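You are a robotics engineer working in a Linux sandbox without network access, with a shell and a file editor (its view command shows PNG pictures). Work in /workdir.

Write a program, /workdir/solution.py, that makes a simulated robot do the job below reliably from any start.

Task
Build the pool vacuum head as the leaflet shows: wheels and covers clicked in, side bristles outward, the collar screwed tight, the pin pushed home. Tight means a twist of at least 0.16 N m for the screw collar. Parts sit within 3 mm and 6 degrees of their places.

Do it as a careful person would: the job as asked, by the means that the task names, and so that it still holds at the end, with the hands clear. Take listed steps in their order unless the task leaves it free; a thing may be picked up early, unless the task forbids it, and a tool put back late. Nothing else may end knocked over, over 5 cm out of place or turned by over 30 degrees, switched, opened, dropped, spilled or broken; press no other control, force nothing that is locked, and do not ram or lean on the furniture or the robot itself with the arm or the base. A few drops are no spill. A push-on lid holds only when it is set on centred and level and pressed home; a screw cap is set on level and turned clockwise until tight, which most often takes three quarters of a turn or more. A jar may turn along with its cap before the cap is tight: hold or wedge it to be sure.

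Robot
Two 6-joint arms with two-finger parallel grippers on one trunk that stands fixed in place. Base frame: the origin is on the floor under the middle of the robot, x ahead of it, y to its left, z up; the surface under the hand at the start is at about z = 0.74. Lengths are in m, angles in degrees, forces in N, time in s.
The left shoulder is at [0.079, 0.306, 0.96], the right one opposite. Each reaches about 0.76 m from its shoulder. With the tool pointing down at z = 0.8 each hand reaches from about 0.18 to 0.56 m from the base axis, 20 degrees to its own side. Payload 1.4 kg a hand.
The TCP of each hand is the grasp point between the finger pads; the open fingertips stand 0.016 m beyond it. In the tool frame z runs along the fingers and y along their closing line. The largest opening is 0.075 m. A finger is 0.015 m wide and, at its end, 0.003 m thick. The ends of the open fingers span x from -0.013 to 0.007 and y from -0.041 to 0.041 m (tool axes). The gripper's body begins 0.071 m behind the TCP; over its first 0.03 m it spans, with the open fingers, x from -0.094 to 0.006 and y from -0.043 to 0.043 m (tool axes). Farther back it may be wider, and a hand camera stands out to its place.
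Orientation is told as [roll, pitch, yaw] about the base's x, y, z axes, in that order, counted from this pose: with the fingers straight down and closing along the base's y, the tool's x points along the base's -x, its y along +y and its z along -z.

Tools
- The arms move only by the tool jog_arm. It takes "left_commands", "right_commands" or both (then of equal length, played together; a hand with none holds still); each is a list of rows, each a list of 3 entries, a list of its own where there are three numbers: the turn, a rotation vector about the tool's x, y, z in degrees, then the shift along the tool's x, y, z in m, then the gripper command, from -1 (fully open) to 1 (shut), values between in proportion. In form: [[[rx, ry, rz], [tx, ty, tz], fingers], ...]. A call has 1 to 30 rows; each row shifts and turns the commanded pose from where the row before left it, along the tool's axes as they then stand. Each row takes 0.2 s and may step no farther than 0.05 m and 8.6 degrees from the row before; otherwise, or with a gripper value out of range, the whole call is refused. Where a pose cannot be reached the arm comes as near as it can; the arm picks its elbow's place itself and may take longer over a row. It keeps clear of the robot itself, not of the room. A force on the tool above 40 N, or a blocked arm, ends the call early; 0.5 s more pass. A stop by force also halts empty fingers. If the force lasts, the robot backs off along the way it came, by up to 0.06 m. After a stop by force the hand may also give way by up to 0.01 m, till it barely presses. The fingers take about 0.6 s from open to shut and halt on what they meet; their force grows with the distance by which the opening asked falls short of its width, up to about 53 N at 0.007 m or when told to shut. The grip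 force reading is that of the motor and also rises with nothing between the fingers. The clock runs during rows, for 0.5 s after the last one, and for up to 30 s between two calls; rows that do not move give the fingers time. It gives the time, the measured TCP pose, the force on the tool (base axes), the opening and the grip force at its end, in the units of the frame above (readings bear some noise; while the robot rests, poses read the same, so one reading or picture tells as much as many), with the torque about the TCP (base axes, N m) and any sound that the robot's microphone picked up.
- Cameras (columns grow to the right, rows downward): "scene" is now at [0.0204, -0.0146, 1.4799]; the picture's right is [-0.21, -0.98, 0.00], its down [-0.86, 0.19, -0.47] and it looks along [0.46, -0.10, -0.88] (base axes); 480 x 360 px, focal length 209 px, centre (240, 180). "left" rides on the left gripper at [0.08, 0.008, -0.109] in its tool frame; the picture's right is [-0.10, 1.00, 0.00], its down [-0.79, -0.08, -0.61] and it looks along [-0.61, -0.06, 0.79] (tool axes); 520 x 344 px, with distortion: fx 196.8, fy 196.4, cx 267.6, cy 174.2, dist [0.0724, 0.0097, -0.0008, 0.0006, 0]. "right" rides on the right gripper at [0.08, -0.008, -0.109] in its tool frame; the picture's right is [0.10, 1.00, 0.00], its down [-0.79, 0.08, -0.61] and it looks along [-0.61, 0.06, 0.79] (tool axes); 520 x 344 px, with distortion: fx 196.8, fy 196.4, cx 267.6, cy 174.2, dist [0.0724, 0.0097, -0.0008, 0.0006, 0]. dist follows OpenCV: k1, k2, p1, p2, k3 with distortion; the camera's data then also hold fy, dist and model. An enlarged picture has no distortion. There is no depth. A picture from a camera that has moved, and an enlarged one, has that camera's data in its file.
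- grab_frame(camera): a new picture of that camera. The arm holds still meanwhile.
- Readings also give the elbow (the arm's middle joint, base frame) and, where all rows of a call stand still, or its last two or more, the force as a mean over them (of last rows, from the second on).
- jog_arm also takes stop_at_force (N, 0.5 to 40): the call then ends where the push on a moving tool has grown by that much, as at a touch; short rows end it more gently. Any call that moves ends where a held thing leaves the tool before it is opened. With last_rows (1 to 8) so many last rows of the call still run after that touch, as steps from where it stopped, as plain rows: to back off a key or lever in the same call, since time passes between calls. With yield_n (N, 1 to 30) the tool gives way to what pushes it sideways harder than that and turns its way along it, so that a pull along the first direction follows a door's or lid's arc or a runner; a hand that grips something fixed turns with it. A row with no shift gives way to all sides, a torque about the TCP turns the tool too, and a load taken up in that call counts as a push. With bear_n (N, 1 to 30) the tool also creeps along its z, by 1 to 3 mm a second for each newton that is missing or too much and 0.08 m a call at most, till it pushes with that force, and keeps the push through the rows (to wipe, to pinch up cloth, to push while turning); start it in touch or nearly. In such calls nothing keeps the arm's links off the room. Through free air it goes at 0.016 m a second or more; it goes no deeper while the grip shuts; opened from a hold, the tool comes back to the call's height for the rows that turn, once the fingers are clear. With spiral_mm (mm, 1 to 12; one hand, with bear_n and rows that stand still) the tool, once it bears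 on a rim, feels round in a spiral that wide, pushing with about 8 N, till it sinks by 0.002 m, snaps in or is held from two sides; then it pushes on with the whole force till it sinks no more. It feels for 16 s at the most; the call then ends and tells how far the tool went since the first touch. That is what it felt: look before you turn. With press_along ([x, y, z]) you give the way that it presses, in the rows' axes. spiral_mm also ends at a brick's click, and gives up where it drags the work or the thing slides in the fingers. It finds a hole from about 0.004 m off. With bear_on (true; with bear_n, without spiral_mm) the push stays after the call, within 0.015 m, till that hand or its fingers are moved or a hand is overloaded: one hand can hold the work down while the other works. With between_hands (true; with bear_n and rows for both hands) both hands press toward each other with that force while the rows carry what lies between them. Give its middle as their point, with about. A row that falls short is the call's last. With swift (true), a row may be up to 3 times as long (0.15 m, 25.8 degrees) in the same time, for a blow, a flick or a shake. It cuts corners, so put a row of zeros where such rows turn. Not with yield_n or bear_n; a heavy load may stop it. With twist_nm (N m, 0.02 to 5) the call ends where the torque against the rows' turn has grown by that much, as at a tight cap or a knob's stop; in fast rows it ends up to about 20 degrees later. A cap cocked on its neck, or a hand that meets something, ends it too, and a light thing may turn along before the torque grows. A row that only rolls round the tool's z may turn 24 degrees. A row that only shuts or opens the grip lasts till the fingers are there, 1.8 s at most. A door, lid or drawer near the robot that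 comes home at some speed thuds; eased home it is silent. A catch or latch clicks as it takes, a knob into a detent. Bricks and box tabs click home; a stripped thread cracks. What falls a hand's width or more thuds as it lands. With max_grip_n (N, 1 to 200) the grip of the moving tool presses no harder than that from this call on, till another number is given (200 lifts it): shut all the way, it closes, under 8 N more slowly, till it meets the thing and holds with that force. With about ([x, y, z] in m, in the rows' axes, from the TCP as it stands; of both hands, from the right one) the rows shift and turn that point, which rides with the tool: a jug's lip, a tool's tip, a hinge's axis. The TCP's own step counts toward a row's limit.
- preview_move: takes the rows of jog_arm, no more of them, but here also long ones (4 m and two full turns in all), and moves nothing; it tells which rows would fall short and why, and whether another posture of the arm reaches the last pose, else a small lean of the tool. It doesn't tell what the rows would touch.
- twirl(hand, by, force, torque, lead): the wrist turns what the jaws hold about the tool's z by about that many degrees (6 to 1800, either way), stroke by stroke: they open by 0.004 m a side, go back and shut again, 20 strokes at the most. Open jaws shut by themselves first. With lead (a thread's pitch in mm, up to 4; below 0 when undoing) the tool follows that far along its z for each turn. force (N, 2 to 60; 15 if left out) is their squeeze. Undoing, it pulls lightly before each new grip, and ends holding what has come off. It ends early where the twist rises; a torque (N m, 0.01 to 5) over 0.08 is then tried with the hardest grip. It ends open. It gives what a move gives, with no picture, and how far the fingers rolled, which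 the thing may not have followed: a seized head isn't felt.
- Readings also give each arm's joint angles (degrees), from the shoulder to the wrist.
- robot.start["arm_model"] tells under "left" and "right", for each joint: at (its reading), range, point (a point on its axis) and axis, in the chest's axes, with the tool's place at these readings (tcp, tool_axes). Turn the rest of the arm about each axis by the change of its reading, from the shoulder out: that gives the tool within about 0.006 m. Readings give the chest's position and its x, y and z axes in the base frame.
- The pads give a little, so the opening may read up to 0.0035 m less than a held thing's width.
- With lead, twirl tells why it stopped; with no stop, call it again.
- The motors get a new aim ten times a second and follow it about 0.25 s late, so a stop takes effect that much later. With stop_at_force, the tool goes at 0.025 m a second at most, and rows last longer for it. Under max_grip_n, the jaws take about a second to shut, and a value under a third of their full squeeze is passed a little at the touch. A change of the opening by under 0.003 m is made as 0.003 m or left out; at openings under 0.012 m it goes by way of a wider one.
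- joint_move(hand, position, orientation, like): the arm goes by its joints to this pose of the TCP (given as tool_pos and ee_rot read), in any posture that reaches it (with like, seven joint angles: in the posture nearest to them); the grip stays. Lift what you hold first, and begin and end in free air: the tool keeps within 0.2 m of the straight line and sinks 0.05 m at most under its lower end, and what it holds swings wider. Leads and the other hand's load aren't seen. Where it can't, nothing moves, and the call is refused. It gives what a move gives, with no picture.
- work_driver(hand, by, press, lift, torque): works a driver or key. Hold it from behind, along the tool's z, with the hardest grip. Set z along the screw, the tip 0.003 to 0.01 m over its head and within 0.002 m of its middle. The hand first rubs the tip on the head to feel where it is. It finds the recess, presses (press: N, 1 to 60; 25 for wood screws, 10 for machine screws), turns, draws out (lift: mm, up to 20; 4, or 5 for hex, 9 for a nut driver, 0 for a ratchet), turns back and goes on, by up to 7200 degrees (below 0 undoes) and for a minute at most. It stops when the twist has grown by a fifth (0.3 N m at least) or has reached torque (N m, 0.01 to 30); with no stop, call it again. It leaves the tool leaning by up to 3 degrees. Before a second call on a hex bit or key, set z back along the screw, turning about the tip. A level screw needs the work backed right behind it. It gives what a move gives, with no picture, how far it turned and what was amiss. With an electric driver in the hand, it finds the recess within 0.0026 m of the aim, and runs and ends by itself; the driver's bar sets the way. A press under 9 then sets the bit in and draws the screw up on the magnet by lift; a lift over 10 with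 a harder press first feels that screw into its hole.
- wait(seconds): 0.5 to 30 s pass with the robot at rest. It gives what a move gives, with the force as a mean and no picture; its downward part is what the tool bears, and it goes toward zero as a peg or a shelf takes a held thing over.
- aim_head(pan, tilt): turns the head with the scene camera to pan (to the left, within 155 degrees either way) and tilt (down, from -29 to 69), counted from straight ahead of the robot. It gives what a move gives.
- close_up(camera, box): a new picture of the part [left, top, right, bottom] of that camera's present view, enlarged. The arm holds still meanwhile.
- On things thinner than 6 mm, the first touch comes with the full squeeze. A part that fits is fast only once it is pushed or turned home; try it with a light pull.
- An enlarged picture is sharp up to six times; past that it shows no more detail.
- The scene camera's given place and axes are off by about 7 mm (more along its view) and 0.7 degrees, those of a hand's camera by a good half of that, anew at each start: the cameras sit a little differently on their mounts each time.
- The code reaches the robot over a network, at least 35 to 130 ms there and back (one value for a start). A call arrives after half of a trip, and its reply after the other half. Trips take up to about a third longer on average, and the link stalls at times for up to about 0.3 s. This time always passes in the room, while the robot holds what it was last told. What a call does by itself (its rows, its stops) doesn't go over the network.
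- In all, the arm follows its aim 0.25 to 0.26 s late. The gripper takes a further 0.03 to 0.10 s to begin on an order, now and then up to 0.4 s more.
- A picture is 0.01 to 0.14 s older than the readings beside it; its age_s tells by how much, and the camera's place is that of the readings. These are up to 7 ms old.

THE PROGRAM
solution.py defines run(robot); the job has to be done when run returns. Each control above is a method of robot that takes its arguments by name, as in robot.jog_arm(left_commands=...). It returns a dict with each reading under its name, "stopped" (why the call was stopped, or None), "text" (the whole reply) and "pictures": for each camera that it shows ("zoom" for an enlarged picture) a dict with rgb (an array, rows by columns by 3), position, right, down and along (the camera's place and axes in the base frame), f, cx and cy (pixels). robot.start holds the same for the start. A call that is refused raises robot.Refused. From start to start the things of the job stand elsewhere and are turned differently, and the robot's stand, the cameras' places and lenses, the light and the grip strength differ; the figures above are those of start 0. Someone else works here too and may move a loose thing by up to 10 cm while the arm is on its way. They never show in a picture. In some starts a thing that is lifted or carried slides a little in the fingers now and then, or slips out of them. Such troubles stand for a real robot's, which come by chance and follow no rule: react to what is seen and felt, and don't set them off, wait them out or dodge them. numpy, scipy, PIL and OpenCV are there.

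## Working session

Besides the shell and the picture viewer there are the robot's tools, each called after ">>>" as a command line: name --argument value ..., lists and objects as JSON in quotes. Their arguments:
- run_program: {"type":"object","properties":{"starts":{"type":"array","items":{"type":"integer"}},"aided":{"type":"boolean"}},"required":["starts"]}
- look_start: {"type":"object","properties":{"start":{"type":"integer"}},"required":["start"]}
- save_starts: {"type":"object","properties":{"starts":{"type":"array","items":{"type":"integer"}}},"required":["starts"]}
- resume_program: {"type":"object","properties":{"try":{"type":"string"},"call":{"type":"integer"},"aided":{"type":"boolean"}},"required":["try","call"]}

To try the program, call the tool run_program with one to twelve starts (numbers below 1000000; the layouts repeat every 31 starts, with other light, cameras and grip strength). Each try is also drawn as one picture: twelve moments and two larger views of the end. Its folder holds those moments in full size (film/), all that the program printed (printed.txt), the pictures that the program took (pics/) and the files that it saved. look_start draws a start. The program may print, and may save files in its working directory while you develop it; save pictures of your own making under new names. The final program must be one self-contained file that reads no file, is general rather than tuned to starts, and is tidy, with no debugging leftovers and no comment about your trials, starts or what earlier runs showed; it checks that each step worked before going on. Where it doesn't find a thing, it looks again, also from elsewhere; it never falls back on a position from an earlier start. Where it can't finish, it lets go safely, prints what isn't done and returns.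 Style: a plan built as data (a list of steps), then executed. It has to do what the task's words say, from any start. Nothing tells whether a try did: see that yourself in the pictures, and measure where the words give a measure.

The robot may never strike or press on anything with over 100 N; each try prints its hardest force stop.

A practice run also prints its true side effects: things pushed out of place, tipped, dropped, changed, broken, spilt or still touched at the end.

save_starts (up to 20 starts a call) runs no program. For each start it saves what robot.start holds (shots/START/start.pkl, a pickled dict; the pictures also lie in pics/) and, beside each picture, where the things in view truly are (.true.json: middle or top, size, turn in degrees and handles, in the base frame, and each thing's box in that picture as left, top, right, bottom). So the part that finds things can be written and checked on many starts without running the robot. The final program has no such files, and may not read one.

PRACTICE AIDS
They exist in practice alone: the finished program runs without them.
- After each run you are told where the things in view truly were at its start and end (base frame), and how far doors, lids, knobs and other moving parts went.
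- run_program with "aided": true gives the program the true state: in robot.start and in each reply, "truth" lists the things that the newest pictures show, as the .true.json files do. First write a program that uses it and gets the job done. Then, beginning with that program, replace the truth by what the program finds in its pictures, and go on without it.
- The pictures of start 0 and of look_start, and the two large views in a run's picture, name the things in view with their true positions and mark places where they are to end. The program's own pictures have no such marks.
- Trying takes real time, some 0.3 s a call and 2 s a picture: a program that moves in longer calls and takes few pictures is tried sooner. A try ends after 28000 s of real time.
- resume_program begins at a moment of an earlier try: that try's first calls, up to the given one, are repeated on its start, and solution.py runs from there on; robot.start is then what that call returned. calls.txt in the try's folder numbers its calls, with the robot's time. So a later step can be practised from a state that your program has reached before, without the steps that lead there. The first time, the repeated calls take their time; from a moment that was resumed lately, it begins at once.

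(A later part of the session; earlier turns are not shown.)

```bash
cd /workdir && cat src/g_job.py
```

```text
# ---------------------------------------------------------------- the work

class Worker:
    """Moves one arm at a time, and knows what it holds."""

    def __init__(self, robot):
        self.robot, self.bench = robot, Bench(robot)
        self.arms = [Arm(robot, 'left'), Arm(robot, 'right')]
        self.arm, self.kind, self.hold, self.clarity = None, None, None, 0.0

    # -- getting about

    def hand(self):
        """The hand and what it holds, as they hide things from its camera."""
        return [(hand_shape(self.arm.opening), self.arm.T)] + ([(self.kind.shape, self.held())] if self.hold else [])

    def held(self):
        return self.arm.T @ inv(self.hold.tool)

    def carry(self, kind, hold=None):
        self.kind, self.hold, self.clarity = kind, hold, 0.0
        self.bench.carried, self.arm.load = kind, kind.weight if kind else 0.0

    def travel(self, goal):
        """Goes up, over all that is in the way, and down to the goal."""
        arm = self.arm
        load = apply(inv(self.hold.tool), cloud(self.kind.shape, 12 * MM)) if self.hold else np.zeros((0, 3))
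        start, via, end = way_over(arm, goal, Relief(self.bench.airspace()), load)
        if norm(offset(arm.T, arm.calibration.pose(start))[:3]) > 5 * MM:
            arm.line(arm.calibration.pose(start))
        arm.follow([via, end], 5 * DEG)
        if norm(offset(arm.calibration.pose(end), goal)[:3]) > 5 * MM:
            arm.line(goal)

    def park(self):
        if self.arm:
            self.travel(self.arm.calibration.pose(PARKED))

    def use(self, arm):
        if arm is not self.arm:
            self.park()
            self.arm = arm
        arm.resume()

    def trim(self, T, tolerance, tries=5):
        """Brings the fingertips to their place in T by small turns of the shoulder and the wrist."""
        for _ in range(tries):
            turns, misses = self.arm.corrections(T, FINGERTIPS, [1, 3, 4, 5])
            note('trim', misses * 1e3)  # DEV
            if misses.max() < tolerance:
                return
            self.arm.nudge(turns, misses > 0.7 * tolerance)

    # -- getting ready

    def clear_view(self):
        for arm in self.arms:
            arm.resume()
            raised = arm.calibration.joints(shifted(arm.T, UP * max(0, 1.0 - arm.T[2, 3])))
            arm.follow([raised, np.r_[-60 * DEG, PARKED[1:]], PARKED], 6 * DEG)

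    def survey(self):
        self.park()
        self.bench.overview()

    def find_fingers(self):
        """Corrects the camera's place on the hand by the outline of the fingers."""
        arm, fits = self.arm, []
        for width in (0.025, 0.055):
            arm.open(width)
            pic, fingers = arm.picture(apply(arm.T, np.array([0, 0, -5 * MM])), 2.7), finger_shape(arm.opening)
            pic.T, along = arm.mount, arm.mount[:3, 2]
            pic.maps['dark'] = ramp(pic.image.max(2), 84, 43)
            starts = search(fingers, 'dark', [pose(along * d * MM) for d in (-5, 0, 5)], pic, (), 0.012, along)
            T, quality = max((fit(fingers, T, [pic], belief(4, 0.4), (), (3, 2, 1, 0.5), pose()) for _, T in starts),
                             key=lambda f: f[1])
            dev_fit('fingers', arm.side, quality, T, pic, fingers, ())  # DEV
            if quality > 0.5:
                fits.append(offset(pose(), T))
        arm.open(WIDEST)
        if fits:
            arm.mount = inv(moved(pose(), np.mean(fits, 0))) @ arm.mount
        return bool(fits)

    def calibrate(self, arm):
        """Learns where the tool truly is from views of the deck in many postures."""
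        self.use(arm)
        relief, deck = Relief(self.bench.airspace()), self.bench.deck
        side = np.sign(arm.chain.root[1])
        points = [apply(deck, np.array([0, y * side, 0])) for y in (0.11, 0.02, -0.06)]
        fingers_found, tried = False, []
        for _ in range(16):
            close = len(arm.calibration.views) >= 3
            distances = np.array((0.22, 0.27) if close else (0.27, 0.33)) + 0.08 * self.bench.missing(FORK)
            found = [viewpoints(arm, p, distances, relief, 0.03 if close else 0.06) for p in points]
            tools, q = (np.concatenate(x) for x in zip(*found))
            gaps = [np.linalg.norm((q - other) * [1.5, 1.5, 1, 1, 1.5, 0.5], axis=1) for other in tried]
            best = np.min(gaps, 0).argmax() if tried else reach_cost(arm, tools, [0 * UP]).argmin()
            tried.append(q[best])
            self.travel(tools[best])
            fingers_found = fingers_found or self.find_fingers()
            pics = [arm.picture(), arm.picture(apply(arm.T, np.array([0.01, 0, 0.09])), 1.8)]
            T, quality = self.bench.sight_deck(pics, self.hand(), 0.025 if close else 0.055)
            note('calib', '%.2f' % quality, offset(arm.T, deck @ inv(T) @ arm.T) / np.repeat([MM, DEG], 3))  # DEV
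            if fingers_found and quality > 0.38:
                arm.calibration.learn(arm.q, arm.strain, deck @ inv(T) @ arm.T)
            if len(arm.calibration.views) >= 10:
                return
        if len(arm.calibration.views) < 5:
            raise Trouble('the hand camera does not make out the deck')

    # -- looking for parts

    def unseen(self):
        return [kind for kind in PARTS if self.bench.missing(kind) > 0]

    def look_around(self, point):
        self.bench.survey(self.arm.picture(), self.hand(), 0.17, around=pose(point))

    def sweep(self):
        """Looks over the table with the hands' cameras till all parts are found, first behind the tall things."""
        bench = self.bench
        eye = np.array(self.robot.start['pictures']['scene']['position'])
        shadows = [t.T[:3, 3] + 0.07 * unit((t.T[:3, 3] - eye) * [1, 1, 0]) for t in bench.loose if t.kind is FORK]
        places = [bench.middle + [x, y, 0] for x, y in (
            (0.17, -0.2), (0.17, -0.42), (-0.08, -0.48), (-0.08, -0.26), (0.17, 0.0),
            (0.17, 0.2), (0.17, 0.42), (-0.08, 0.48), (-0.08, 0.26), (-0.12, 0.0))]
        for point in shadows + places:
            if not self.unseen():
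                return
            point, relief, options = np.r_[point[:2], TABLE], Relief(bench.airspace()), []
            for arm in self.arms[:] if not self.hold else [self.arm]:
                tools = viewpoints(arm, point, (0.28, 0.34), relief)[0]
                slant = 1 + unit([-0.42, 0, 0.9]) @ tools[:, 2, :3].T
                options += zip(slant * 8 + reach_cost(arm, tools, [0 * UP]) / 2 + (arm is not self.arm), [arm] * 999, tools)
            if options:
                _, arm, tool = min(options, key=lambda o: o[0])
                self.use(arm)
                self.travel(tool)
                self.look_around(point)
                note('sweep', point, [k.name for k in self.unseen()])  # DEV

    # -- taking a part

    def take(self, route):
        kind, bench = route.kind, self.bench
        things = [t for t in bench.loose if t.kind is kind]
        if not things:
            raise Lost(f'no {kind.name} is in sight')
        thing, near = route.choose(things), None
        for _ in range(4):
            cost, arm, hold, tool = route.pick(thing, near)
            if not np.isfinite(cost):
                raise Trouble(f'the {kind.name} is out of reach')
            above = shifted(tool, UP * max(0.04, kind.top(thing.T) + 0.045 - tool[2, 3]))
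            if near and arm is near[0] and apart(tool, near[1]) < 0.03 and angle(tool[:3, :3].T @ near[1][:3, :3]) < 0.35:
                break
            self.use(arm)
            arm.prepare(WIDEST)
            self.travel(above)
            self.inspect(thing, True)
            near = arm, tool
        note('take', kind.name, arm.side, '%.1f' % cost, 'at', thing.T[:3, 3] * 1e3, 'w', hold.width, 'q', arm.calibration.joints(tool) / DEG)  # DEV
        grasp = inv(thing.T) @ tool
        arm.prepare(hold.width + 18 * MM)
        arm.line(shifted(tool, UP * (above[2, 3] - tool[2, 3] - 0.02)))
        self.inspect(thing)
        arm.line(thing.T @ grasp)
        self.inspect(thing)
        self.trim(thing.T @ grasp, kind.aim * MM)
        arm.shut(kind.squeeze)
        note('grip', arm.opening * 1e3, hold.width * 1e3, arm.reply[arm.side + '_grasp_force'])  # DEV
        if not -4.5 * MM < arm.opening - hold.width < 2.5 * MM:
            arm.open(hold.width + 18 * MM)
            raise Trouble(f'the fingers did not shut on the {kind.name} as they should')
        bench.loose.remove(thing)
        twin = min((thing.T @ pose(R=S) for S in kind.same), key=lambda T: angle((inv(T @ hold.tool) @ tool)[:3, :3]))
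        grasp = inv(twin) @ arm.T
        self.carry(kind, replace(hold, tool=grasp @ pose([0, apply(inv(grasp) @ hold.tool, FINGERTIPS)[1], 0])))
        arm.line(shifted(arm.T, UP * 0.025))
        self.sight_held()

    def inspect(self, thing, rough=False):
        if not self.bench.inspect(self.arm, thing, rough):
            self.bench.loose.remove(thing)
            self.bench.mistaken.append((thing.kind, thing.T))
            raise Lost(f'the {thing.kind.name} is not where it was')

    def check_grip(self):
        if self.hold and self.arm.opening < self.hold.width - 6 * MM:
            name = self.kind.name
            self.carry(None)
            raise Lost(f'the {name} has slipped out of the fingers')

    def sight_held(self, pic=None, others=()):
        """Measures how the part sits in the fingers, and looks farther if it seems to have slid."""
        self.check_grip()
        kind, arm, T = self.kind, self.arm, self.held()
        pic = pic or arm.picture(T[:3, 3], kind.zoom)
        others, info = self.hand()[:1] + list(others), belief((2, 1, 2), (1.5, 4, 1.5), arm.T[:3, :3])
        best = measure(kind.shape, T, [pic], info, others)
        if best[1] < max(0.3, 0.8 * self.clarity):
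            tips = arm.T @ pose(FINGERTIPS)
            for turn in (0, -7, 7, -15, 15, -25, 25):
                starts = [tips @ pose([x, 0, z], ry(turn * DEG)) @ inv(tips) @ T
                          for x, z in grid([0, -5, 5], [0, -5, 5, 10]) * MM]
                start = Outline(kind.shape, starts[0], [pic], others).best(starts, info, 2.5, 1)[0]
                found = fit(kind.shape, start, [pic], info, others, (1.5, 0.6))
                best = found if found[1] > best[1] + 0.06 else best
        dev_fit('held', kind.name, best[1], best[0], pic, kind.shape, others)  # DEV
        d = offset(inv(arm.T) @ T, inv(arm.T) @ best[0]) / np.repeat([MM, DEG], 3)  # DEV
        if abs(d).max() > 1 or not self.clarity or best[1] < 0.8 * self.clarity: note('held', '%.2f' % best[1], d, 'w %.1f' % (arm.opening * 1e3))  # DEV
        self.hold, self.clarity = replace(self.hold, tool=inv(best[0]) @ arm.T), best[1]

    def let_go(self):
        arm, width = self.arm, self.hold.width
        self.carry(None)
        arm.relax()
        arm.open(width + 14 * MM)
        arm.rise(0.04)

    def set_down(self, tool):
        arm, kind = self.arm, self.kind
        part = tool @ inv(self.hold.tool)
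        self.travel(shifted(tool, UP * 0.018))
        self.sight_held()
        arm.line(shifted(part @ self.hold.tool, -UP * 2 * MM), learn=False)
        self.bench.loose.append(Thing(kind, kind.settled(self.held())))
        self.let_go()

    # -- at the deck

    def sight_seat(self, reach=6 * MM):
        """Measures the deck, and the held part, in the same pictures; gives the enlarged one."""
        self.check_grip()
        arm, bench = self.arm, self.bench
        close = (self.held()[:3, 3], self.kind.zoom) if self.hold else (apply(arm.T, np.array([0, 0, 0.03])), 1.9)
        pics = [arm.picture(), arm.picture(*close)]
        T, quality = bench.sight_deck(pics, self.hand(), reach)
        if quality < 0.36:
            T, quality = max((T, quality), bench.sight_deck(pics, self.hand(), 0.055), key=lambda f: f[1])
        d = offset(bench.deck, T) / np.repeat([MM, DEG], 3)  # DEV
        if abs(d).max() > 2.5 or quality < 0.4: note('deck', '%.2f' % quality, d)  # DEV
        if quality < 0.28:
            raise Lost('the deck is not where it was')
        bench.deck = T
        if self.hold:
            self.sight_held(pics[1], bench.assembly())
        return pics[1]

    def reach_on_deck(self, arm, tool, width, above=0.03):
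        """Takes the empty hand down to a pose in the deck's frame."""
        self.use(arm)
        arm.prepare(width)
        self.travel(shifted(self.bench.deck @ tool, UP * above))
        self.sight_seat(12 * MM)
        arm.line(shifted(self.bench.deck @ tool, UP * 0.012))
        self.sight_seat()
        self.trim(shifted(self.bench.deck @ tool, UP * 0.012), 1.5 * MM)
        arm.line(self.bench.deck @ tool)
        self.sight_seat()

    def misfit(self, part):
        """How a fitted part differs from its place, in mm and degrees along and about the deck's axes."""
        kind, bench, pic = part.kind, self.bench, self.sight_seat(12 * MM)
        T, others = bench.deck @ part.T, self.hand() + bench.assembly(part)
        guided = measure(kind.shape, T, [pic], belief(0.4 + 3 * abs(np.array(kind.inward)), 3, bench.deck[:3, :3]), others)
        free = measure(kind.shape, T, [pic], belief(6, 6), others)
        T, quality = free if free[1] > guided[1] + 0.12 else guided
        miss = offset(part.T, inv(bench.deck) @ T) / np.repeat([MM, DEG], 3)
        dev_fit('seated', kind.name, quality, T, pic, kind.shape, others, bench.deck @ part.T)  # DEV
        note('SEATED', kind.name, '%.2f %.2f' % (guided[1], free[1]), miss, offset(part.T, inv(bench.deck) @ free[0])[:3] / MM, self.arm.sounds)  # DEV
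        return miss if quality > 0.25 else np.full(6, 99.0)

    def tamp(self, part):
        """Presses a part home with the fingertips, harder and harder till it clicks."""
        kind, bench, tip = part.kind, self.bench, np.array([7, 0, 16]) * MM
        top = [0, 0, kind.top(part.T) - part.T[2, 3] + 3 * MM]
        holds = [Pinch(pose(top, rz(h * DEG) @ ry(-a * DEG) @ DOWN) @ pose(-tip), 12 * MM, 0, True)
                 for h in (90, 270) for a in (5, 15, 25, 35)]
        arm, (tool,) = best_hold(self.arms, self.arm, [bench.deck @ pose(part.T[:3, 3])], holds, Relief(bench.obstacles()))
        tool = inv(bench.deck) @ tool
        self.reach_on_deck(arm, shifted(tool, UP * 4 * MM), 12 * MM)
        self.trim(bench.deck @ shifted(tool, UP * 4 * MM), 1.2 * MM)
        arm.line(bench.deck @ shifted(tool, -UP * 6 * MM), learn=False)
        with suppress(Halted):
            for force in (15, 24, 31, 38, 46)[:5 if kind.clicks else 2]:
                if 'snap' not in arm.sounds:
                    arm.press(-UP * force, tip)
                    note('tamp', force, np.array(arm.reply[arm.side + '_wrist_force']), (apply(inv(bench.deck) @ arm.T, tip) - apply(tool, tip)) / MM)  # DEV
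        arm.relax()
        arm.rise(0.04)

    def heard(self, sound):
        return any(sound in arm.sounds for arm in self.arms)

    def hush(self):
        for arm in self.arms:
            arm.sounds = ''


class Seating:
    """Brings the held part into its seat. Distances before the seat are in mm."""
    SEARCH = np.array([(0, 0), (1, 0), (-1, 0), (0, 1), (0, -1), (2, 0), (-2, 0), (1, 1), (-1, -1), (0, 0)]) * 1.1 * MM

    def __init__(self, worker, seat, tool):
        self.worker, self.arm, self.kind, self.bench = worker, worker.arm, worker.kind, worker.bench
        self.inward, self.aside = np.array(self.kind.inward, float), np.zeros(3)
        self.seated = pose(seat[:3, 3], (inv(self.bench.deck) @ tool @ inv(worker.hold.tool))[:3, :3])
        self.nose = self.inward @ self.seated[:3, :3] * self.kind.nose * MM
        self.upright = self.kind.inward[2] < 0

    def goal(self, before):
        return self.bench.deck @ shifted(self.seated, self.aside - self.inward * before * MM) @ self.worker.hold.tool

    def way(self):
        return self.bench.deck[:3, :3] @ self.inward

    def tip(self):
        return apply(inv(self.worker.hold.tool), self.nose)

    def look(self):
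        """How far the part's nose is before the seat."""
        self.worker.sight_seat()
        miss = (apply(inv(self.bench.deck) @ self.worker.held(), self.nose) - apply(self.seated, self.nose)) / MM
        note('standing', miss, rotvec((inv(self.bench.deck) @ self.worker.held() @ inv(self.seated))[:3, :3]) / DEG)  # DEV
        return -miss @ self.inward

    def approach(self):
        """Sights the seat from over the whole assembly, then goes to where a stroke leads into the first gate."""
        kind, gate = self.kind, self.kind.gates[0]
        hover = self.goal(gate + 8)
        bottom = kind.bottom(hover @ inv(self.worker.hold.tool))
        self.worker.travel(shifted(hover, UP * max(0.008, self.bench.top() + 0.012 - bottom)))
        self.worker.sight_seat(12 * MM)
        if self.upright:
            q = self.arm.calibration.joints(self.goal(gate - 1))
            q[1] += 9 * MM / self.arm.chain.jacobian(q, self.tip())[2, 1]
            self.arm.line(self.arm.calibration.pose(q))
        else:
            self.arm.line(self.goal(gate + 8))

    def line_up(self):
        """Turns the wrist till the next stroke leads into the gate."""
        joints = [1] * self.upright + [3, 4] + [5] * bool(self.kind.period)
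        for _ in range(8):
            self.look()
            turns, misses = self.arm.corrections(self.goal(self.kind.gates[0] - 1), self.tip(), joints,
                                                 self.way() * (not self.upright))
            note('align', misses[3:] * 1e3)  # DEV
            if misses[3:].max() < self.kind.slack * MM:
                return
            self.arm.nudge(turns, (misses > 0.75 * self.kind.slack * MM) & (np.arange(6) > 2))

    def stroke(self, before):
        """Goes in or out; up and down by the shoulder alone, which keeps the line best."""
        if self.upright:
            shoulder = np.arange(6) == 1
            turn = self.arm.corrections(self.goal(before), self.tip(), [1, 3, 4])[0]
            self.arm.follow(self.arm.q + shoulder * turn, moving=shoulder, learn=False)
        else:
            self.arm.line(self.goal(before), learn=False)

    def enter(self):
        """Gets the nose through the first gate. Where it stands on the rim, that tells how the camera misjudged
        its distance, which the next try makes up for."""
        gate = self.kind.gates[0]
        for search_step in self.SEARCH:
            self.line_up()
            self.stroke(gate - 9)
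            before = self.look()
            if before < gate - 2.5:
                self.aside = np.zeros(3)
                return
            ray = unit((self.worker.held() - self.arm.T @ self.arm.mount)[:3, 3]) @ self.bench.deck[:3, :3]
            slant = ray / (ray @ self.inward) - self.inward
            farther = np.clip(before - gate - np.clip(before - gate, -1.5, 0.3), -3, 3)
            self.aside = search_step @ [unit(slant), np.cross(unit(slant), self.inward)] - slant * farther * MM
            note('BLOCKED', '%.1f' % (before - gate), self.aside * 1e3)  # DEV
            self.stroke(gate + 10)
        raise Trouble(f'the {self.kind.name} does not go in')

    def advance(self):
        """Takes the part on from gate to gate, and wiggles it where it catches. Gives what is left to go."""
        for stop in [gate - 6 for gate in self.kind.gates[1:]] + [self.kind.short]:
            for _ in range(4):
                self.arm.line(self.goal(stop), learn=False)
                before = self.look()
                if before < stop + 4:
                    break
                note('WIGGLE')  # DEV
                self.arm.press(self.way() * 3, self.tip(), self.way() * 4 * MM, 3)
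                self.arm.wiggle()
            else:
                raise Trouble(f'the {self.kind.name} is stuck on its way in')
        return before - stop

    def run(self):
        self.approach()
        self.enter()
        left = self.advance()
        for force in self.kind.pushes:
            if not (self.kind.clicks and self.worker.heard('snap')):
                self.arm.press(self.way() * force, self.tip(), self.way() * max(0, left) * MM)
                note('press', force, np.array(self.arm.reply[self.arm.side + '_wrist_force']))  # DEV
            left = 0
        part = Thing(self.kind, self.seated)
        self.bench.fitted.append(part)
        self.worker.let_go()
        return part
```

```bash
cd /workdir && cat src/h_steps.py; cat tools/lg.sh
```

```text
# ---------------------------------------------------------------- the steps

class Job(Worker):
    def get_ready(self):
        if self.bench.deck is None:
            self.clear_view()
        self.survey()
        note('missing', [k.name for k in self.unseen()])  # DEV
        for arm in self.arms[::-1]:
            if len(arm.calibration.views) < 5:
                self.calibrate(arm)
        self.sweep()

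    def free_seat(self, kind):
        """Of the seats that are still empty, the one farthest from the parts."""
        bench = self.bench
        middle = np.mean([t.T for t in bench.loose if t.kind is kind] or [bench.deck], 0)
        seats = [S for S in kind.seats if not any(t.kind is kind and apart(t.T, S) < 0.01 for t in bench.fitted)]
        return max(seats, key=lambda S: apart(bench.deck @ S, middle))

    def mount(self, kind):
        """Brings one part of that kind to a seat, and makes sure that it sits in it."""
        seat, afresh = self.free_seat(kind), bool(self.hold)
        route = Route(self.bench, self.arms, kind, seat)
        for _ in range(6):
            if not self.hold:
                self.take(route)
            tool, at_seat = route.place(self.arm, self.hold, afresh)
            note('place', at_seat, tool[:3, 3] * 1e3, 'q', self.arm.calibration.joints(tool) / DEG)  # DEV
            if at_seat:
                self.hush()
                return self.settle(Seating(self, seat, tool).run())
            self.set_down(tool)
            afresh = False
        raise Trouble(f'the {kind.name} could not be brought to its seat')

    def settle(self, part):
        kind = part.kind
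        for _ in range(3):
            miss = self.misfit(part)
            high = -miss[:3] @ kind.inward
            if kind.clicks and not self.heard('snap') or kind is BRUSH and high > 2:
                self.tamp(part)
            else:
                return
        raise Trouble(f'the {kind.name} does not go home')

    def screw_collar(self):
        bench, collar = self.bench, self.bench.fitted[-1]
        poses = [bench.deck @ pose(collar.T[:3, 3] + UP * 2 * MM, rz(a * DEG)) for a in range(90, -91, -10)]
        arm, tools = best_hold(self.arms, self.arm, poses, COLLAR.pinches, Relief(bench.obstacles(collar)), 7)
        tools, width = inv(bench.deck) @ tools, COLLAR.pinches[0].width + 11 * MM
        self.reach_on_deck(arm, tools[0], width)
        for stroke in range(16):
            self.trim(bench.deck @ tools[0], 2 * MM, 3)
            arm.shut(30)
            q0 = arm.T  # DEV
            try:
                arm.follow([arm.calibration.joints(bench.deck @ shifted(T, -UP * 3 * MM)) for T in tools[1:]], 2.5 * DEG,
                           learn=False, twist_nm=0.3)
            except Halted as halt:
                note('halted', halt)  # DEV
            note('stroke', stroke, 'w %.1f' % (arm.opening * 1e3), offset(q0, arm.T) / np.repeat([MM, DEG], 3), np.round(arm.reply[arm.side + '_moment'], 2).tolist(), np.array(arm.reply[arm.side + '_wrist_force']))  # DEV
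            rest = angle((inv(bench.deck @ tools[-1]) @ arm.T)[:3, :3])
            arm.relax()
            arm.open(width)
            self.misfit(collar)
            if rest > 10 * DEG:
                break
            arm.follow([arm.calibration.joints(bench.deck @ T) for T in tools[-2::-1]])
        arm.rise(0.04)

    def push_pin(self):
        bench, pin = self.bench, self.bench.fitted[-1]
        out = max(0, -self.misfit(pin)[1])
        grip = pinches((54, -4.5 - out / 2, 36), 61, [0], [39])[0].tool
        arm = min(self.arms, key=lambda arm: reach_cost(arm, (bench.deck @ grip)[None], [0 * UP])[0] + (arm is not self.arm))
        self.hush()
        self.reach_on_deck(arm, grip, WIDEST, 0.04)
        self.trim(bench.deck @ grip, 1.5 * MM)
        note('squeeze at', offset(grip, inv(bench.deck) @ arm.T) / np.repeat([MM, DEG], 3), np.array(arm.reply[arm.side + '_wrist_force']))  # DEV
        for force in (6, 12, 20, 30, 50):
            arm.shut(force)
            note('squeeze', force, 'w %.1f' % (arm.opening * 1e3), arm.reply[arm.side + '_grasp_force'])  # DEV
        arm.open(WIDEST)
        arm.rise(0.04)
        self.misfit(pin)

    def recover(self, trouble):
        """Gets the hand clear after a step has failed, and finds again what is lost."""
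        lost = isinstance(trouble, Lost)
        if self.arm:
            try:
                self.check_grip()
            except Lost:
                lost = True
            if not self.hold:
                self.arm.open(max(self.arm.opening, 0.03))
            self.arm.rise(max(0.01, min(0.06, TABLE + 0.16 - self.arm.T[2, 3])))
        if lost and self.bench.deck is not None:
            self.survey()
            self.sweep()

    def attempt(self, action, *arguments):
        """Does a step, in several tries if need be; gives what is amiss if none succeeds."""
        trouble = None
        for _ in range(5):
            try:
                if trouble:
                    self.recover(trouble)
                return action(self, *arguments)
            except (Trouble, self.robot.Refused) as error:
                trouble = error
                note('TROUBLE', repr(error))  # DEV
        return trouble


def plan():
    steps = [('find the parts and calibrate the arms', Job.get_ready)]
    for kind in PARTS:
        count = len(kind.seats)
        steps += [(f'fit the {kind.name}' + f' no. {i + 1}' * (count > 1), Job.mount, kind) for i in range(count)]
        steps += [('screw the collar tight', Job.screw_collar)] * (kind is COLLAR)
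    return steps + [('push the pin home', Job.push_pin), ('take the hands clear', Job.park)]
#!/bin/bash
# lg.sh run from to [pattern to drop]
awk -v a=$2 -v b=$3 '$2>=a && $2<=b' runs/$1/log.txt | grep -vE "${4:- fit }" | sed -E 's/ +/ /g; s/\[ /[/g; s/\. /.0 /g' | cut -c1-150
```

>>> run_program --starts '[31,33,34,35,40,49]'

```text
start 31: the program ran to its end; ended at 709 s after 386 calls; force stops 0; side effects: vac wheel1 is still touched; picture: runs/014_start31/film.png
truly, at the start (base frame, m): vacuum head deck middle [0.346, -0.141, 0.771], turned -90.0 degrees; ballast weight middle [0.545, 0.374, 0.748], turned 38.0 degrees; ballast weight middle [0.346, 0.299, 0.748], turned -3.0 degrees; ballast weight middle [0.477, 0.248, 0.748], turned -17.0 degrees; ballast weight middle [0.377, 0.389, 0.748], turned -115.0 degrees; side brush middle [0.387, -0.488, 0.752], turned -52.0 degrees; side brush middle [0.546, -0.484, 0.752], turned -46.0 degrees; slip ring middle [0.488, 0.009, 0.756], turned -107.0 degrees; hose swivel middle [0.563, 0.091, 0.769], turned 89.0 degrees; pole fork middle [0.5, -0.336, 0.802], turned -109.0 degrees; vacuum wheel middle [0.205, 0.05, 0.76], turned 114.0 degrees; weight cover middle [0.432, -0.62, 0.748], turned 76.0 degrees; vacuum wheel middle [0.465, 0.351, 0.76], turned -73.0 degrees; weight cover middle [0.231, -0.479, 0.748], turned 1.0 degrees; vacuum wheel middle [0.632, 0.242, 0.76], turned -27.0 degrees; weight cover middle [0.218, -0.334, 0.748], turned 130.0 degrees
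truly, at the end (base frame, m): vacuum head deck middle [0.181, -0.086, 0.771], turned -152.0 degrees; ballast weight middle [0.545, 0.374, 0.748], turned 38.0 degrees; ballast weight middle [0.346, 0.299, 0.748], turned -3.0 degrees; ballast weight middle [0.477, 0.248, 0.748], turned -17.0 degrees; ballast weight middle [0.377, 0.389, 0.748], turned -115.0 degrees; side brush middle [0.387, -0.488, 0.752], turned -52.0 degrees; side brush middle [0.546, -0.484, 0.752], turned -46.0 degrees; slip ring middle [0.488, 0.009, 0.756], turned -107.0 degrees; hose swivel middle [0.563, 0.091, 0.769], turned 89.0 degrees; pole fork middle [0.5, -0.336, 0.802], turned -109.0 degrees; vacuum wheel middle [0.01, 0.532, 0.946], turned -163.0 degrees; weight cover middle [0.432, -0.62, 0.748], turned 76.0 degrees; vacuum wheel middle [0.046, -0.117, 0.761], turned -152.0 degrees; weight cover middle [0.231, -0.479, 0.748], turned 1.0 degrees; vacuum wheel middle [0.632, 0.242, 0.76], turned -27.0 degrees; weight cover middle [0.218, -0.334, 0.748], turned 130.0 degrees
FAILED fit the wheel no. 3 Trouble('the deck is not in sight')

start 33: the program ran to its end; ended at 723 s after 421 calls; force stops 0; side effects: vac wheel4 is still touched; picture: runs/014_start33/film.png
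truly, at the start (base frame, m): vacuum head deck middle [0.346, -0.071, 0.771], turned -90.0 degrees; ballast weight middle [0.584, 0.265, 0.748], turned 121.0 degrees; ballast weight middle [0.32, 0.473, 0.748], turned -127.0 degrees; ballast weight middle [0.539, 0.38, 0.748], turned 68.0 degrees; ballast weight middle [0.268, 0.358, 0.748], turned 47.0 degrees; side brush middle [0.243, -0.505, 0.752], turned 28.0 degrees; side brush middle [0.429, -0.388, 0.752], turned -74.0 degrees; slip ring middle [0.52, 0.076, 0.756], turned -86.0 degrees; hose swivel middle [0.462, -0.308, 0.769], turned 166.0 degrees; pole fork middle [0.49, -0.239, 0.802], turned -92.0 degrees; fork pin middle [0.268, -0.318, 0.748], turned -120.0 degrees; vacuum wheel middle [0.435, 0.118, 0.757], turned 174.0 degrees; weight cover middle [0.592, -0.356, 0.748], turned -43.0 degrees; vacuum wheel middle [0.524, 0.194, 0.76], turned -147.0 degrees; weight cover middle [0.338, -0.418, 0.748], turned 49.0 degrees; vacuum wheel middle [0.396, 0.386, 0.76], turned -111.0 degrees
truly, at the end (base frame, m): vacuum head deck middle [0.325, -0.027, 0.778], turned -16.0 degrees; ballast weight middle [0.584, 0.265, 0.748], turned 121.0 degrees; ballast weight middle [0.32, 0.473, 0.748], turned -127.0 degrees; ballast weight middle [0.539, 0.38, 0.748], turned 68.0 degrees; ballast weight middle [0.268, 0.358, 0.748], turned 47.0 degrees; side brush middle [0.243, -0.505, 0.752], turned 28.0 degrees; side brush middle [0.429, -0.388, 0.752], turned -74.0 degrees; slip ring middle [0.52, 0.076, 0.756], turned -86.0 degrees; hose swivel middle [0.462, -0.308, 0.769], turned 166.0 degrees; pole fork middle [0.49, -0.239, 0.802], turned -92.0 degrees; fork pin middle [0.268, -0.318, 0.748], turned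 -120.0 degrees; vacuum wheel middle [0.435, 0.118, 0.757], turned 174.0 degrees; weight cover middle [0.592, -0.356, 0.748], turned -43.0 degrees; vacuum wheel middle [0.524, 0.194, 0.76], turned -147.0 degrees; weight cover middle [0.338, -0.418, 0.748], turned 49.0 degrees; vacuum wheel middle [0.444, -0.099, 0.773], turned -16.0 degrees
FAILED fit the wheel no. 2 Trouble('the deck is not in sight')

start 34: the program ran to its end; ended at 1958 s after 1404 calls; force stops 1, the hardest at 40 N; side effects: none; picture: runs/014_start34/film.png
truly, at the start (base frame, m): vacuum head deck middle [0.381, 0.035, 0.771], turned -90.0 degrees; ballast weight middle [0.612, 0.455, 0.748], turned -56.0 degrees; ballast weight middle [0.283, 0.392, 0.748], turned 46.0 degrees; ballast weight middle [0.587, 0.577, 0.748], turned 31.0 degrees; ballast weight middle [0.52, 0.521, 0.748], turned -13.0 degrees; side brush middle [0.426, -0.47, 0.752], turned 44.0 degrees; side brush middle [0.608, -0.202, 0.752], turned -143.0 degrees; slip ring middle [0.536, 0.155, 0.756], turned -90.0 degrees; hose swivel middle [0.577, 0.245, 0.769], turned -162.0 degrees; pole fork middle [0.535, -0.174, 0.802], turned -91.0 degrees; fork pin middle [0.414, -0.314, 0.748], turned 102.0 degrees; vacuum wheel middle [0.479, 0.245, 0.76], turned 33.0 degrees; weight cover middle [0.35, -0.263, 0.748], turned -122.0 degrees; vacuum wheel middle [0.356, 0.48, 0.76], turned 118.0 degrees; weight cover middle [0.297, -0.408, 0.748], turned -85.0 degrees; vacuum wheel middle [0.634, 0.344, 0.76], turned 45.0 degrees
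truly, at the end (base frame, m): vacuum head deck middle [0.379, 0.036, 0.771], turned -90.0 degrees; ballast weight middle [0.415, 0.113, 0.764], turned -90.0 degrees; ballast weight middle [0.343, -0.041, 0.764], turned -90.0 degrees; ballast weight middle [0.343, 0.113, 0.764], turned -90.0 degrees; ballast weight middle [0.415, -0.041, 0.764], turned -90.0 degrees; side brush middle [0.38, 0.212, 0.768], turned 90.0 degrees; side brush middle [0.608, -0.202, 0.752], turned -143.0 degrees; slip ring middle [0.536, 0.155, 0.756], turned -90.0 degrees; hose swivel middle [0.558, 0.214, 0.769], turned -114.0 degrees; pole fork middle [0.535, -0.174, 0.802], turned -90.0 degrees; fork pin middle [0.414, -0.314, 0.748], turned 102.0 degrees; vacuum wheel middle [0.343, 0.17, 0.761], turned 90.0 degrees; weight cover middle [0.343, -0.041, 0.769], turned -90.0 degrees; vacuum wheel middle [0.343, -0.098, 0.761], turned 90.0 degrees; weight cover middle [0.343, 0.113, 0.769], turned 90.0 degrees; vacuum wheel middle [0.415, 0.17, 0.761], turned 89.0 degrees
FAILED fit the brush no. 2 Trouble('the brush is out of reach')

start 35: the program ran to its end; ended at 382 s after 214 calls; force stops 0; side effects: vac wheel1 is still touched; picture: runs/014_start35/film.png
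truly, at the start (base frame, m): vacuum head deck middle [0.452, -0.035, 0.771], turned -90.0 degrees; ballast weight middle [0.399, 0.461, 0.748], turned -92.0 degrees; ballast weight middle [0.33, 0.288, 0.748], turned -152.0 degrees; ballast weight middle [0.324, 0.167, 0.748], turned -18.0 degrees; ballast weight middle [0.351, 0.38, 0.748], turned 21.0 degrees; side brush middle [0.68, -0.354, 0.752], turned -11.0 degrees; side brush middle [0.482, -0.381, 0.752], turned 147.0 degrees; slip ring middle [0.606, 0.099, 0.756], turned -108.0 degrees; hose swivel middle [0.628, 0.007, 0.769], turned -58.0 degrees; pole fork middle [0.585, -0.216, 0.802], turned -61.0 degrees; fork pin middle [0.549, -0.292, 0.748], turned 163.0 degrees; vacuum wheel middle [0.507, 0.339, 0.76], turned -141.0 degrees; weight cover middle [0.436, -0.462, 0.748], turned -88.0 degrees; vacuum wheel middle [0.581, 0.36, 0.76], turned 54.0 degrees; weight cover middle [0.545, -0.457, 0.748], turned 39.0 degrees; vacuum wheel middle [0.674, 0.283, 0.76], turned 51.0 degrees
truly, at the end (base frame, m): vacuum head deck middle [0.117, -0.59, 0.935], turned 164.0 degrees; ballast weight middle [0.399, 0.461, 0.748], turned -92.0 degrees; ballast weight middle [0.33, 0.288, 0.748], turned -152.0 degrees; ballast weight middle [0.363, 0.158, 0.748], turned 1.0 degrees; ballast weight middle [0.351, 0.38, 0.748], turned 21.0 degrees; side brush middle [0.68, -0.354, 0.752], turned -11.0 degrees; side brush middle [0.482, -0.381, 0.752], turned 147.0 degrees; slip ring middle [0.606, 0.099, 0.756], turned -108.0 degrees; hose swivel middle [0.628, 0.007, 0.769], turned -58.0 degrees; pole fork middle [0.586, -0.303, 0.754], turned 25.0 degrees; fork pin middle [0.538, -0.298, 0.748], turned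 120.0 degrees; vacuum wheel middle [-0.002, -0.519, 0.941], turned 164.0 degrees; weight cover middle [0.436, -0.462, 0.748], turned -88.0 degrees; vacuum wheel middle [0.581, 0.36, 0.76], turned 54.0 degrees; weight cover middle [0.545, -0.457, 0.748], turned 39.0 degrees; vacuum wheel middle [0.674, 0.283, 0.76], turned 51.0 degrees
FAILED fit the wheel no. 1 Trouble('the deck is not in sight')

start 40: the program ran to its end; ended at 1410 s after 934 calls; force stops 0; side effects: none; picture: runs/014_start40/film.png
truly, at the start (base frame, m): vacuum head deck middle [0.381, 0.035, 0.771], turned -90.0 degrees; ballast weight middle [0.246, 0.447, 0.748], turned -12.0 degrees; ballast weight middle [0.377, 0.479, 0.748], turned -139.0 degrees; ballast weight middle [0.64, 0.457, 0.748], turned -1.0 degrees; ballast weight middle [0.426, 0.57, 0.748], turned -1.0 degrees; side brush middle [0.27, -0.208, 0.752], turned 61.0 degrees; side brush middle [0.632, -0.26, 0.752], turned -157.0 degrees; slip ring middle [0.525, 0.17, 0.756], turned -73.0 degrees; hose swivel middle [0.516, -0.244, 0.769], turned -175.0 degrees; pole fork middle [0.534, -0.156, 0.802], turned -92.0 degrees; vacuum wheel middle [0.254, 0.234, 0.76], turned -126.0 degrees; weight cover middle [0.371, -0.333, 0.748], turned 17.0 degrees; vacuum wheel middle [0.576, 0.259, 0.76], turned -154.0 degrees; weight cover middle [0.468, -0.357, 0.748], turned 51.0 degrees; vacuum wheel middle [0.542, 0.407, 0.76], turned -106.0 degrees; vacuum wheel middle [0.565, 0.516, 0.76], turned -70.0 degrees
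truly, at the end (base frame, m): vacuum head deck middle [0.379, 0.038, 0.771], turned -91.0 degrees; ballast weight middle [0.344, 0.111, 0.767], turned 90.0 degrees; ballast weight middle [0.342, -0.039, 0.764], turned 90.0 degrees; ballast weight middle [0.416, 0.114, 0.764], turned 90.0 degrees; ballast weight middle [0.414, -0.04, 0.764], turned -90.0 degrees; side brush middle [0.27, -0.208, 0.752], turned 61.0 degrees; side brush middle [0.632, -0.26, 0.752], turned -157.0 degrees; slip ring middle [0.525, 0.17, 0.756], turned -73.0 degrees; hose swivel middle [0.516, -0.244, 0.769], turned -175.0 degrees; pole fork middle [0.534, -0.156, 0.802], turned -92.0 degrees; vacuum wheel middle [0.414, -0.097, 0.761], turned -91.0 degrees; weight cover middle [0.343, 0.111, 0.771], turned 90.0 degrees; vacuum wheel middle [0.417, 0.171, 0.761], turned -90.0 degrees; weight cover middle [0.342, -0.039, 0.769], turned 90.0 degrees; vacuum wheel middle [0.342, -0.096, 0.761], turned 90.0 degrees; weight cover middle [0.414, -0.04, 0.769], turned 90.0 degrees
ValueError('max() iterable argument is empty')

start 49: the program ran to its end; ended at 1993 s after 1574 calls; force stops 1, the hardest at 40 N; side effects: vac brush2 is still touched; picture: runs/014_start49/film.png
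truly, at the start (base frame, m): vacuum head deck middle [0.381, 0.035, 0.771], turned -90.0 degrees; ballast weight middle [0.249, 0.349, 0.748], turned -132.0 degrees; ballast weight middle [0.629, 0.345, 0.748], turned -169.0 degrees; ballast weight middle [0.539, 0.555, 0.748], turned -158.0 degrees; ballast weight middle [0.369, 0.507, 0.748], turned -128.0 degrees; side brush middle [0.368, -0.34, 0.752], turned -111.0 degrees; side brush middle [0.334, -0.421, 0.752], turned 28.0 degrees; slip ring middle [0.53, 0.183, 0.756], turned -101.0 degrees; hose swivel middle [0.583, 0.268, 0.769], turned 122.0 degrees; pole fork middle [0.528, -0.144, 0.802], turned -67.0 degrees; fork pin middle [0.262, -0.205, 0.748], turned -116.0 degrees; vacuum wheel middle [0.342, 0.427, 0.76], turned 84.0 degrees; weight cover middle [0.573, -0.202, 0.748], turned -28.0 degrees; vacuum wheel middle [0.263, 0.235, 0.76], turned -122.0 degrees; weight cover middle [0.271, -0.315, 0.748], turned -99.0 degrees; vacuum wheel middle [0.488, 0.252, 0.76], turned 127.0 degrees
truly, at the end (base frame, m): vacuum head deck middle [0.379, 0.037, 0.771], turned -91.0 degrees; ballast weight middle [0.344, 0.115, 0.764], turned -91.0 degrees; ballast weight middle [0.414, -0.04, 0.764], turned 90.0 degrees; ballast weight middle [0.342, -0.04, 0.764], turned 90.0 degrees; side brush middle [0.368, -0.34, 0.752], turned -111.0 degrees; side brush middle [0.386, 0.211, 0.788], turned 88.0 degrees; slip ring middle [0.53, 0.183, 0.756], turned -101.0 degrees; hose swivel middle [0.583, 0.268, 0.769], turned 122.0 degrees; pole fork middle [0.528, -0.144, 0.802], turned -67.0 degrees; fork pin middle [0.262, -0.205, 0.748], turned -116.0 degrees; vacuum wheel middle [0.342, -0.096, 0.761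], turned 89.0 degrees; weight cover middle [0.414, -0.04, 0.769], turned 90.0 degrees; vacuum wheel middle [0.417, 0.171, 0.761], turned 89.0 degrees; weight cover middle [0.342, -0.039, 0.769], turned -90.0 degrees; vacuum wheel middle [0.414, -0.097, 0.761], turned 89.0 degrees; weight cover middle [0.416, 0.114, 0.769], turned -91.0 degrees
FAILED fit the brush no. 1 Trouble('the brush does not go in')
```

```bash
cd /workdir && ls runs | tail -8; tools/lg.sh 014_start35 0 400 | tail -70
```

```text
013_start40
013_start49
014_start31
014_start33
014_start34
014_start35
014_start40
014_start49
 2 7 KEYS {"left joints allow a turn about the tool's z of": '[120.0, -120.0]'}
 4 14 KEYS {"right joints allow a turn about the tool's z of": '[120.0, -120.0]'}
 14 14 missing []
 18 40 KEYS {'right_mean force': '[1.12, 0.35, -0.13]', 'left_mean force': '[0.63, -1.25, -0.52]'}
 24 44 calib 0.44 [-5.9 -14.8 -4.0 -3.3 2.7 0.5]
 28 55 calib 0.47 [0.2 -0.8 -3.1 -0.8 -0.1 0.4]
 31 60 calib 0.42 [2.3 1.2 -0.2 0.7 2.2 0.1]
 34 65 calib 0.45 [1.8 -2.7 -1.9 -0.5 0.4 -0.2]
 39 75 calib 0.41 [1.0 -2.0 -0.4 0.1 0.1 -0.1]
 43 86 calib 0.46 [1.5 -0.8 -3.0 -0.3 0.4 -0.4]
 46 93 calib 0.46 [-0.7 -0.9 0.1 -0.2 0.3 -0.0 ]
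 49 99 calib 0.46 [-0.7 0.2 0.6 0.0 0.0 0.1]
 53 108 calib 0.44 [-0.2 -0.5 -0.1 -0.1 0.3 -0.1]
 57 117 calib 0.47 [-1.8 -0.4 -0.6 0.2 -0.1 -0.1]
 69 140 calib 0.50 [-7.2 -4.4 -3.0 1.1 1.9 1.0 ]
 73 149 calib 0.46 [-0.7 2.5 1.4 0.4 0.7 0.4]
 76 154 calib 0.50 [3.2 -1.4 -5.9 1.5 0.4 0.2]
 80 165 calib 0.49 [-0.6 1.2 -0.9 0.0 -0.0 0.2]
 84 176 calib 0.47 [1.9 -1.8 0.8 0.3 -0.0 -0.2]
 87 181 calib 0.52 [-0.0 -1.2 -0.5 -0.2 -0.1 -0.3]
 91 191 calib 0.43 [-1.8 0.9 -0.5 0.2 0.1 -0.2]
 94 197 calib 0.50 [-0.6 0.2 -0.7 0.0 0.1 0.2]
 97 203 calib 0.51 [1.2 0.0 0.5 -0.1 -0.1 0.0 ]
 100 210 calib 0.51 [-0.4 -1.5 1.0 -0.1 -0.2 -0.3]
 100 210 STATE 00
 100 210 choose [2.8 5.6 inf 3.2] False
 104 216 take wheel left 2.8 at [496.5 331.5 761.4] w 0.0141 q [-0.8 51.5 75.1 48.2 86.6 -52.7]
 108 221 trim [0.0 1.6 0.0 0.1 0.7 0.2]
 110 225 trim [0.0 1.3 0.0 0.0 0.9 0.2]
 111 227 grip 13.0 14.1 50.9
 113 229 held 0.56 [0.2 -0.3 0.7 0.1 0.0 -0.3] w 13.0
 113 229 place True [399.8 -178.6 784.7] q [63.5 63.4 58.7 27.9 134.0 52.6]
 121 244 standing [3.3 -1.8 36.1] [-0.2 -0.3 0.6]
 121 244 align [0.4 2.6 0.5]
 125 248 standing [1.0 -3.5 34.7] [-0.5 0.4 0.5]
 125 248 align [0.2 0.2 1.0 ]
 128 251 standing [-1.3 1.0 18.5] [0.6 1.2 -0.2]
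 131 254 standing [1.6 0.0 7.5] [0.2 0.1 0.6]
 134 257 standing [-0.1 0.4 -0.2] [-0.1 -0.2 0.1]
 135 259 press 10 [-3.1 5.5 13.8]
 136 259 HEARD snap
 136 262 KEYS {'stops so far': '1', 'stopped in row 6 (left hand)': 'the arm was blocked; the commanded pose is now the measured one', 'heard': 'snap'
 136 262 STOPPED stopped in row 6 (left hand): the arm was blocked; the commanded pose is now the measured one | time: 261.8 left_tool_pos: [0.3993, -
 137 263 TROUBLE Halted('stopped in row 6 (left hand): the arm was blocked; the commanded pose is now the measured one')
 138 265 place False [299.3 -87.9 783.6] q [55.2 50.7 74.8 48.8 94.2 53.9]
 142 275 held 0.46 [-3.2 0.0 0.3 0.2 0.0 0.4] w 13.2
 146 282 choose [5.4 8.0 3.2 0.0 ] True
 153 300 take wheel right 0.0 at [298.5 -96.0 763.1] w 0.0141 q [37.5 29.5 112.8 33.8 87.8 37.3]
 157 306 trim [0.0 4.0 0.0 0.1 1.6 0.9]
 159 310 trim [0.0 0.6 0.0 0.7 0.7 0.9]
 160 312 grip 13.299999999999999 14.1 49.0
 162 314 held 0.50 [0.8 -0.1 -1.0 0.8 -0.0 0.0 ] w 13.2
 162 314 place True [411.1 -178.8 785.9] q [17.9 40.7 94.5 41.3 87.8 18.3]
 165 317 deck 0.15 [11.7 19.0 14.3 0.7 -13.1 -0.1]
 165 317 TROUBLE Lost('the deck is not where it was')
 178 328 TROUBLE Trouble('the deck is not in sight')
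 179 334 place False [289.8 -340.1 786.0 ] q [-7.9 16.6 134.5 25.9 88.2 -6.9]
 181 342 held 0.48 [0.5 -0.4 -0.3 1.5 -0.1 -0.7] w 13.4
 185 350 choose [5.4 8.0 3.2 0.0 ] True
 189 352 take wheel right 0.0 at [291.0 -340.8 770.4] w 0.0141 q [-7.7 14.6 133.7 27.9 88.8 -6.2]
 193 358 trim [0.0 2.0 0.0 0.6 2.3 0.5]
 195 362 trim [0.0 0.4 0.0 0.8 0.1 0.4]
 196 364 grip 13.2 14.1 50.2
 198 366 held 0.55 [0.3 -0.1 -0.3 0.6 0.1 -0.9] w 13.2
 198 366 place True [410.8 -178.9 785.9] q [17.7 40.0 95.7 40.1 87.3 17.9]
 201 370 deck 0.14 [16.9 20.3 4.3 -4.9 -12.0 -0.7]
 201 370 TROUBLE Lost('the deck is not where it was')
 214 381 TROUBLE Trouble('the deck is not in sight')
```

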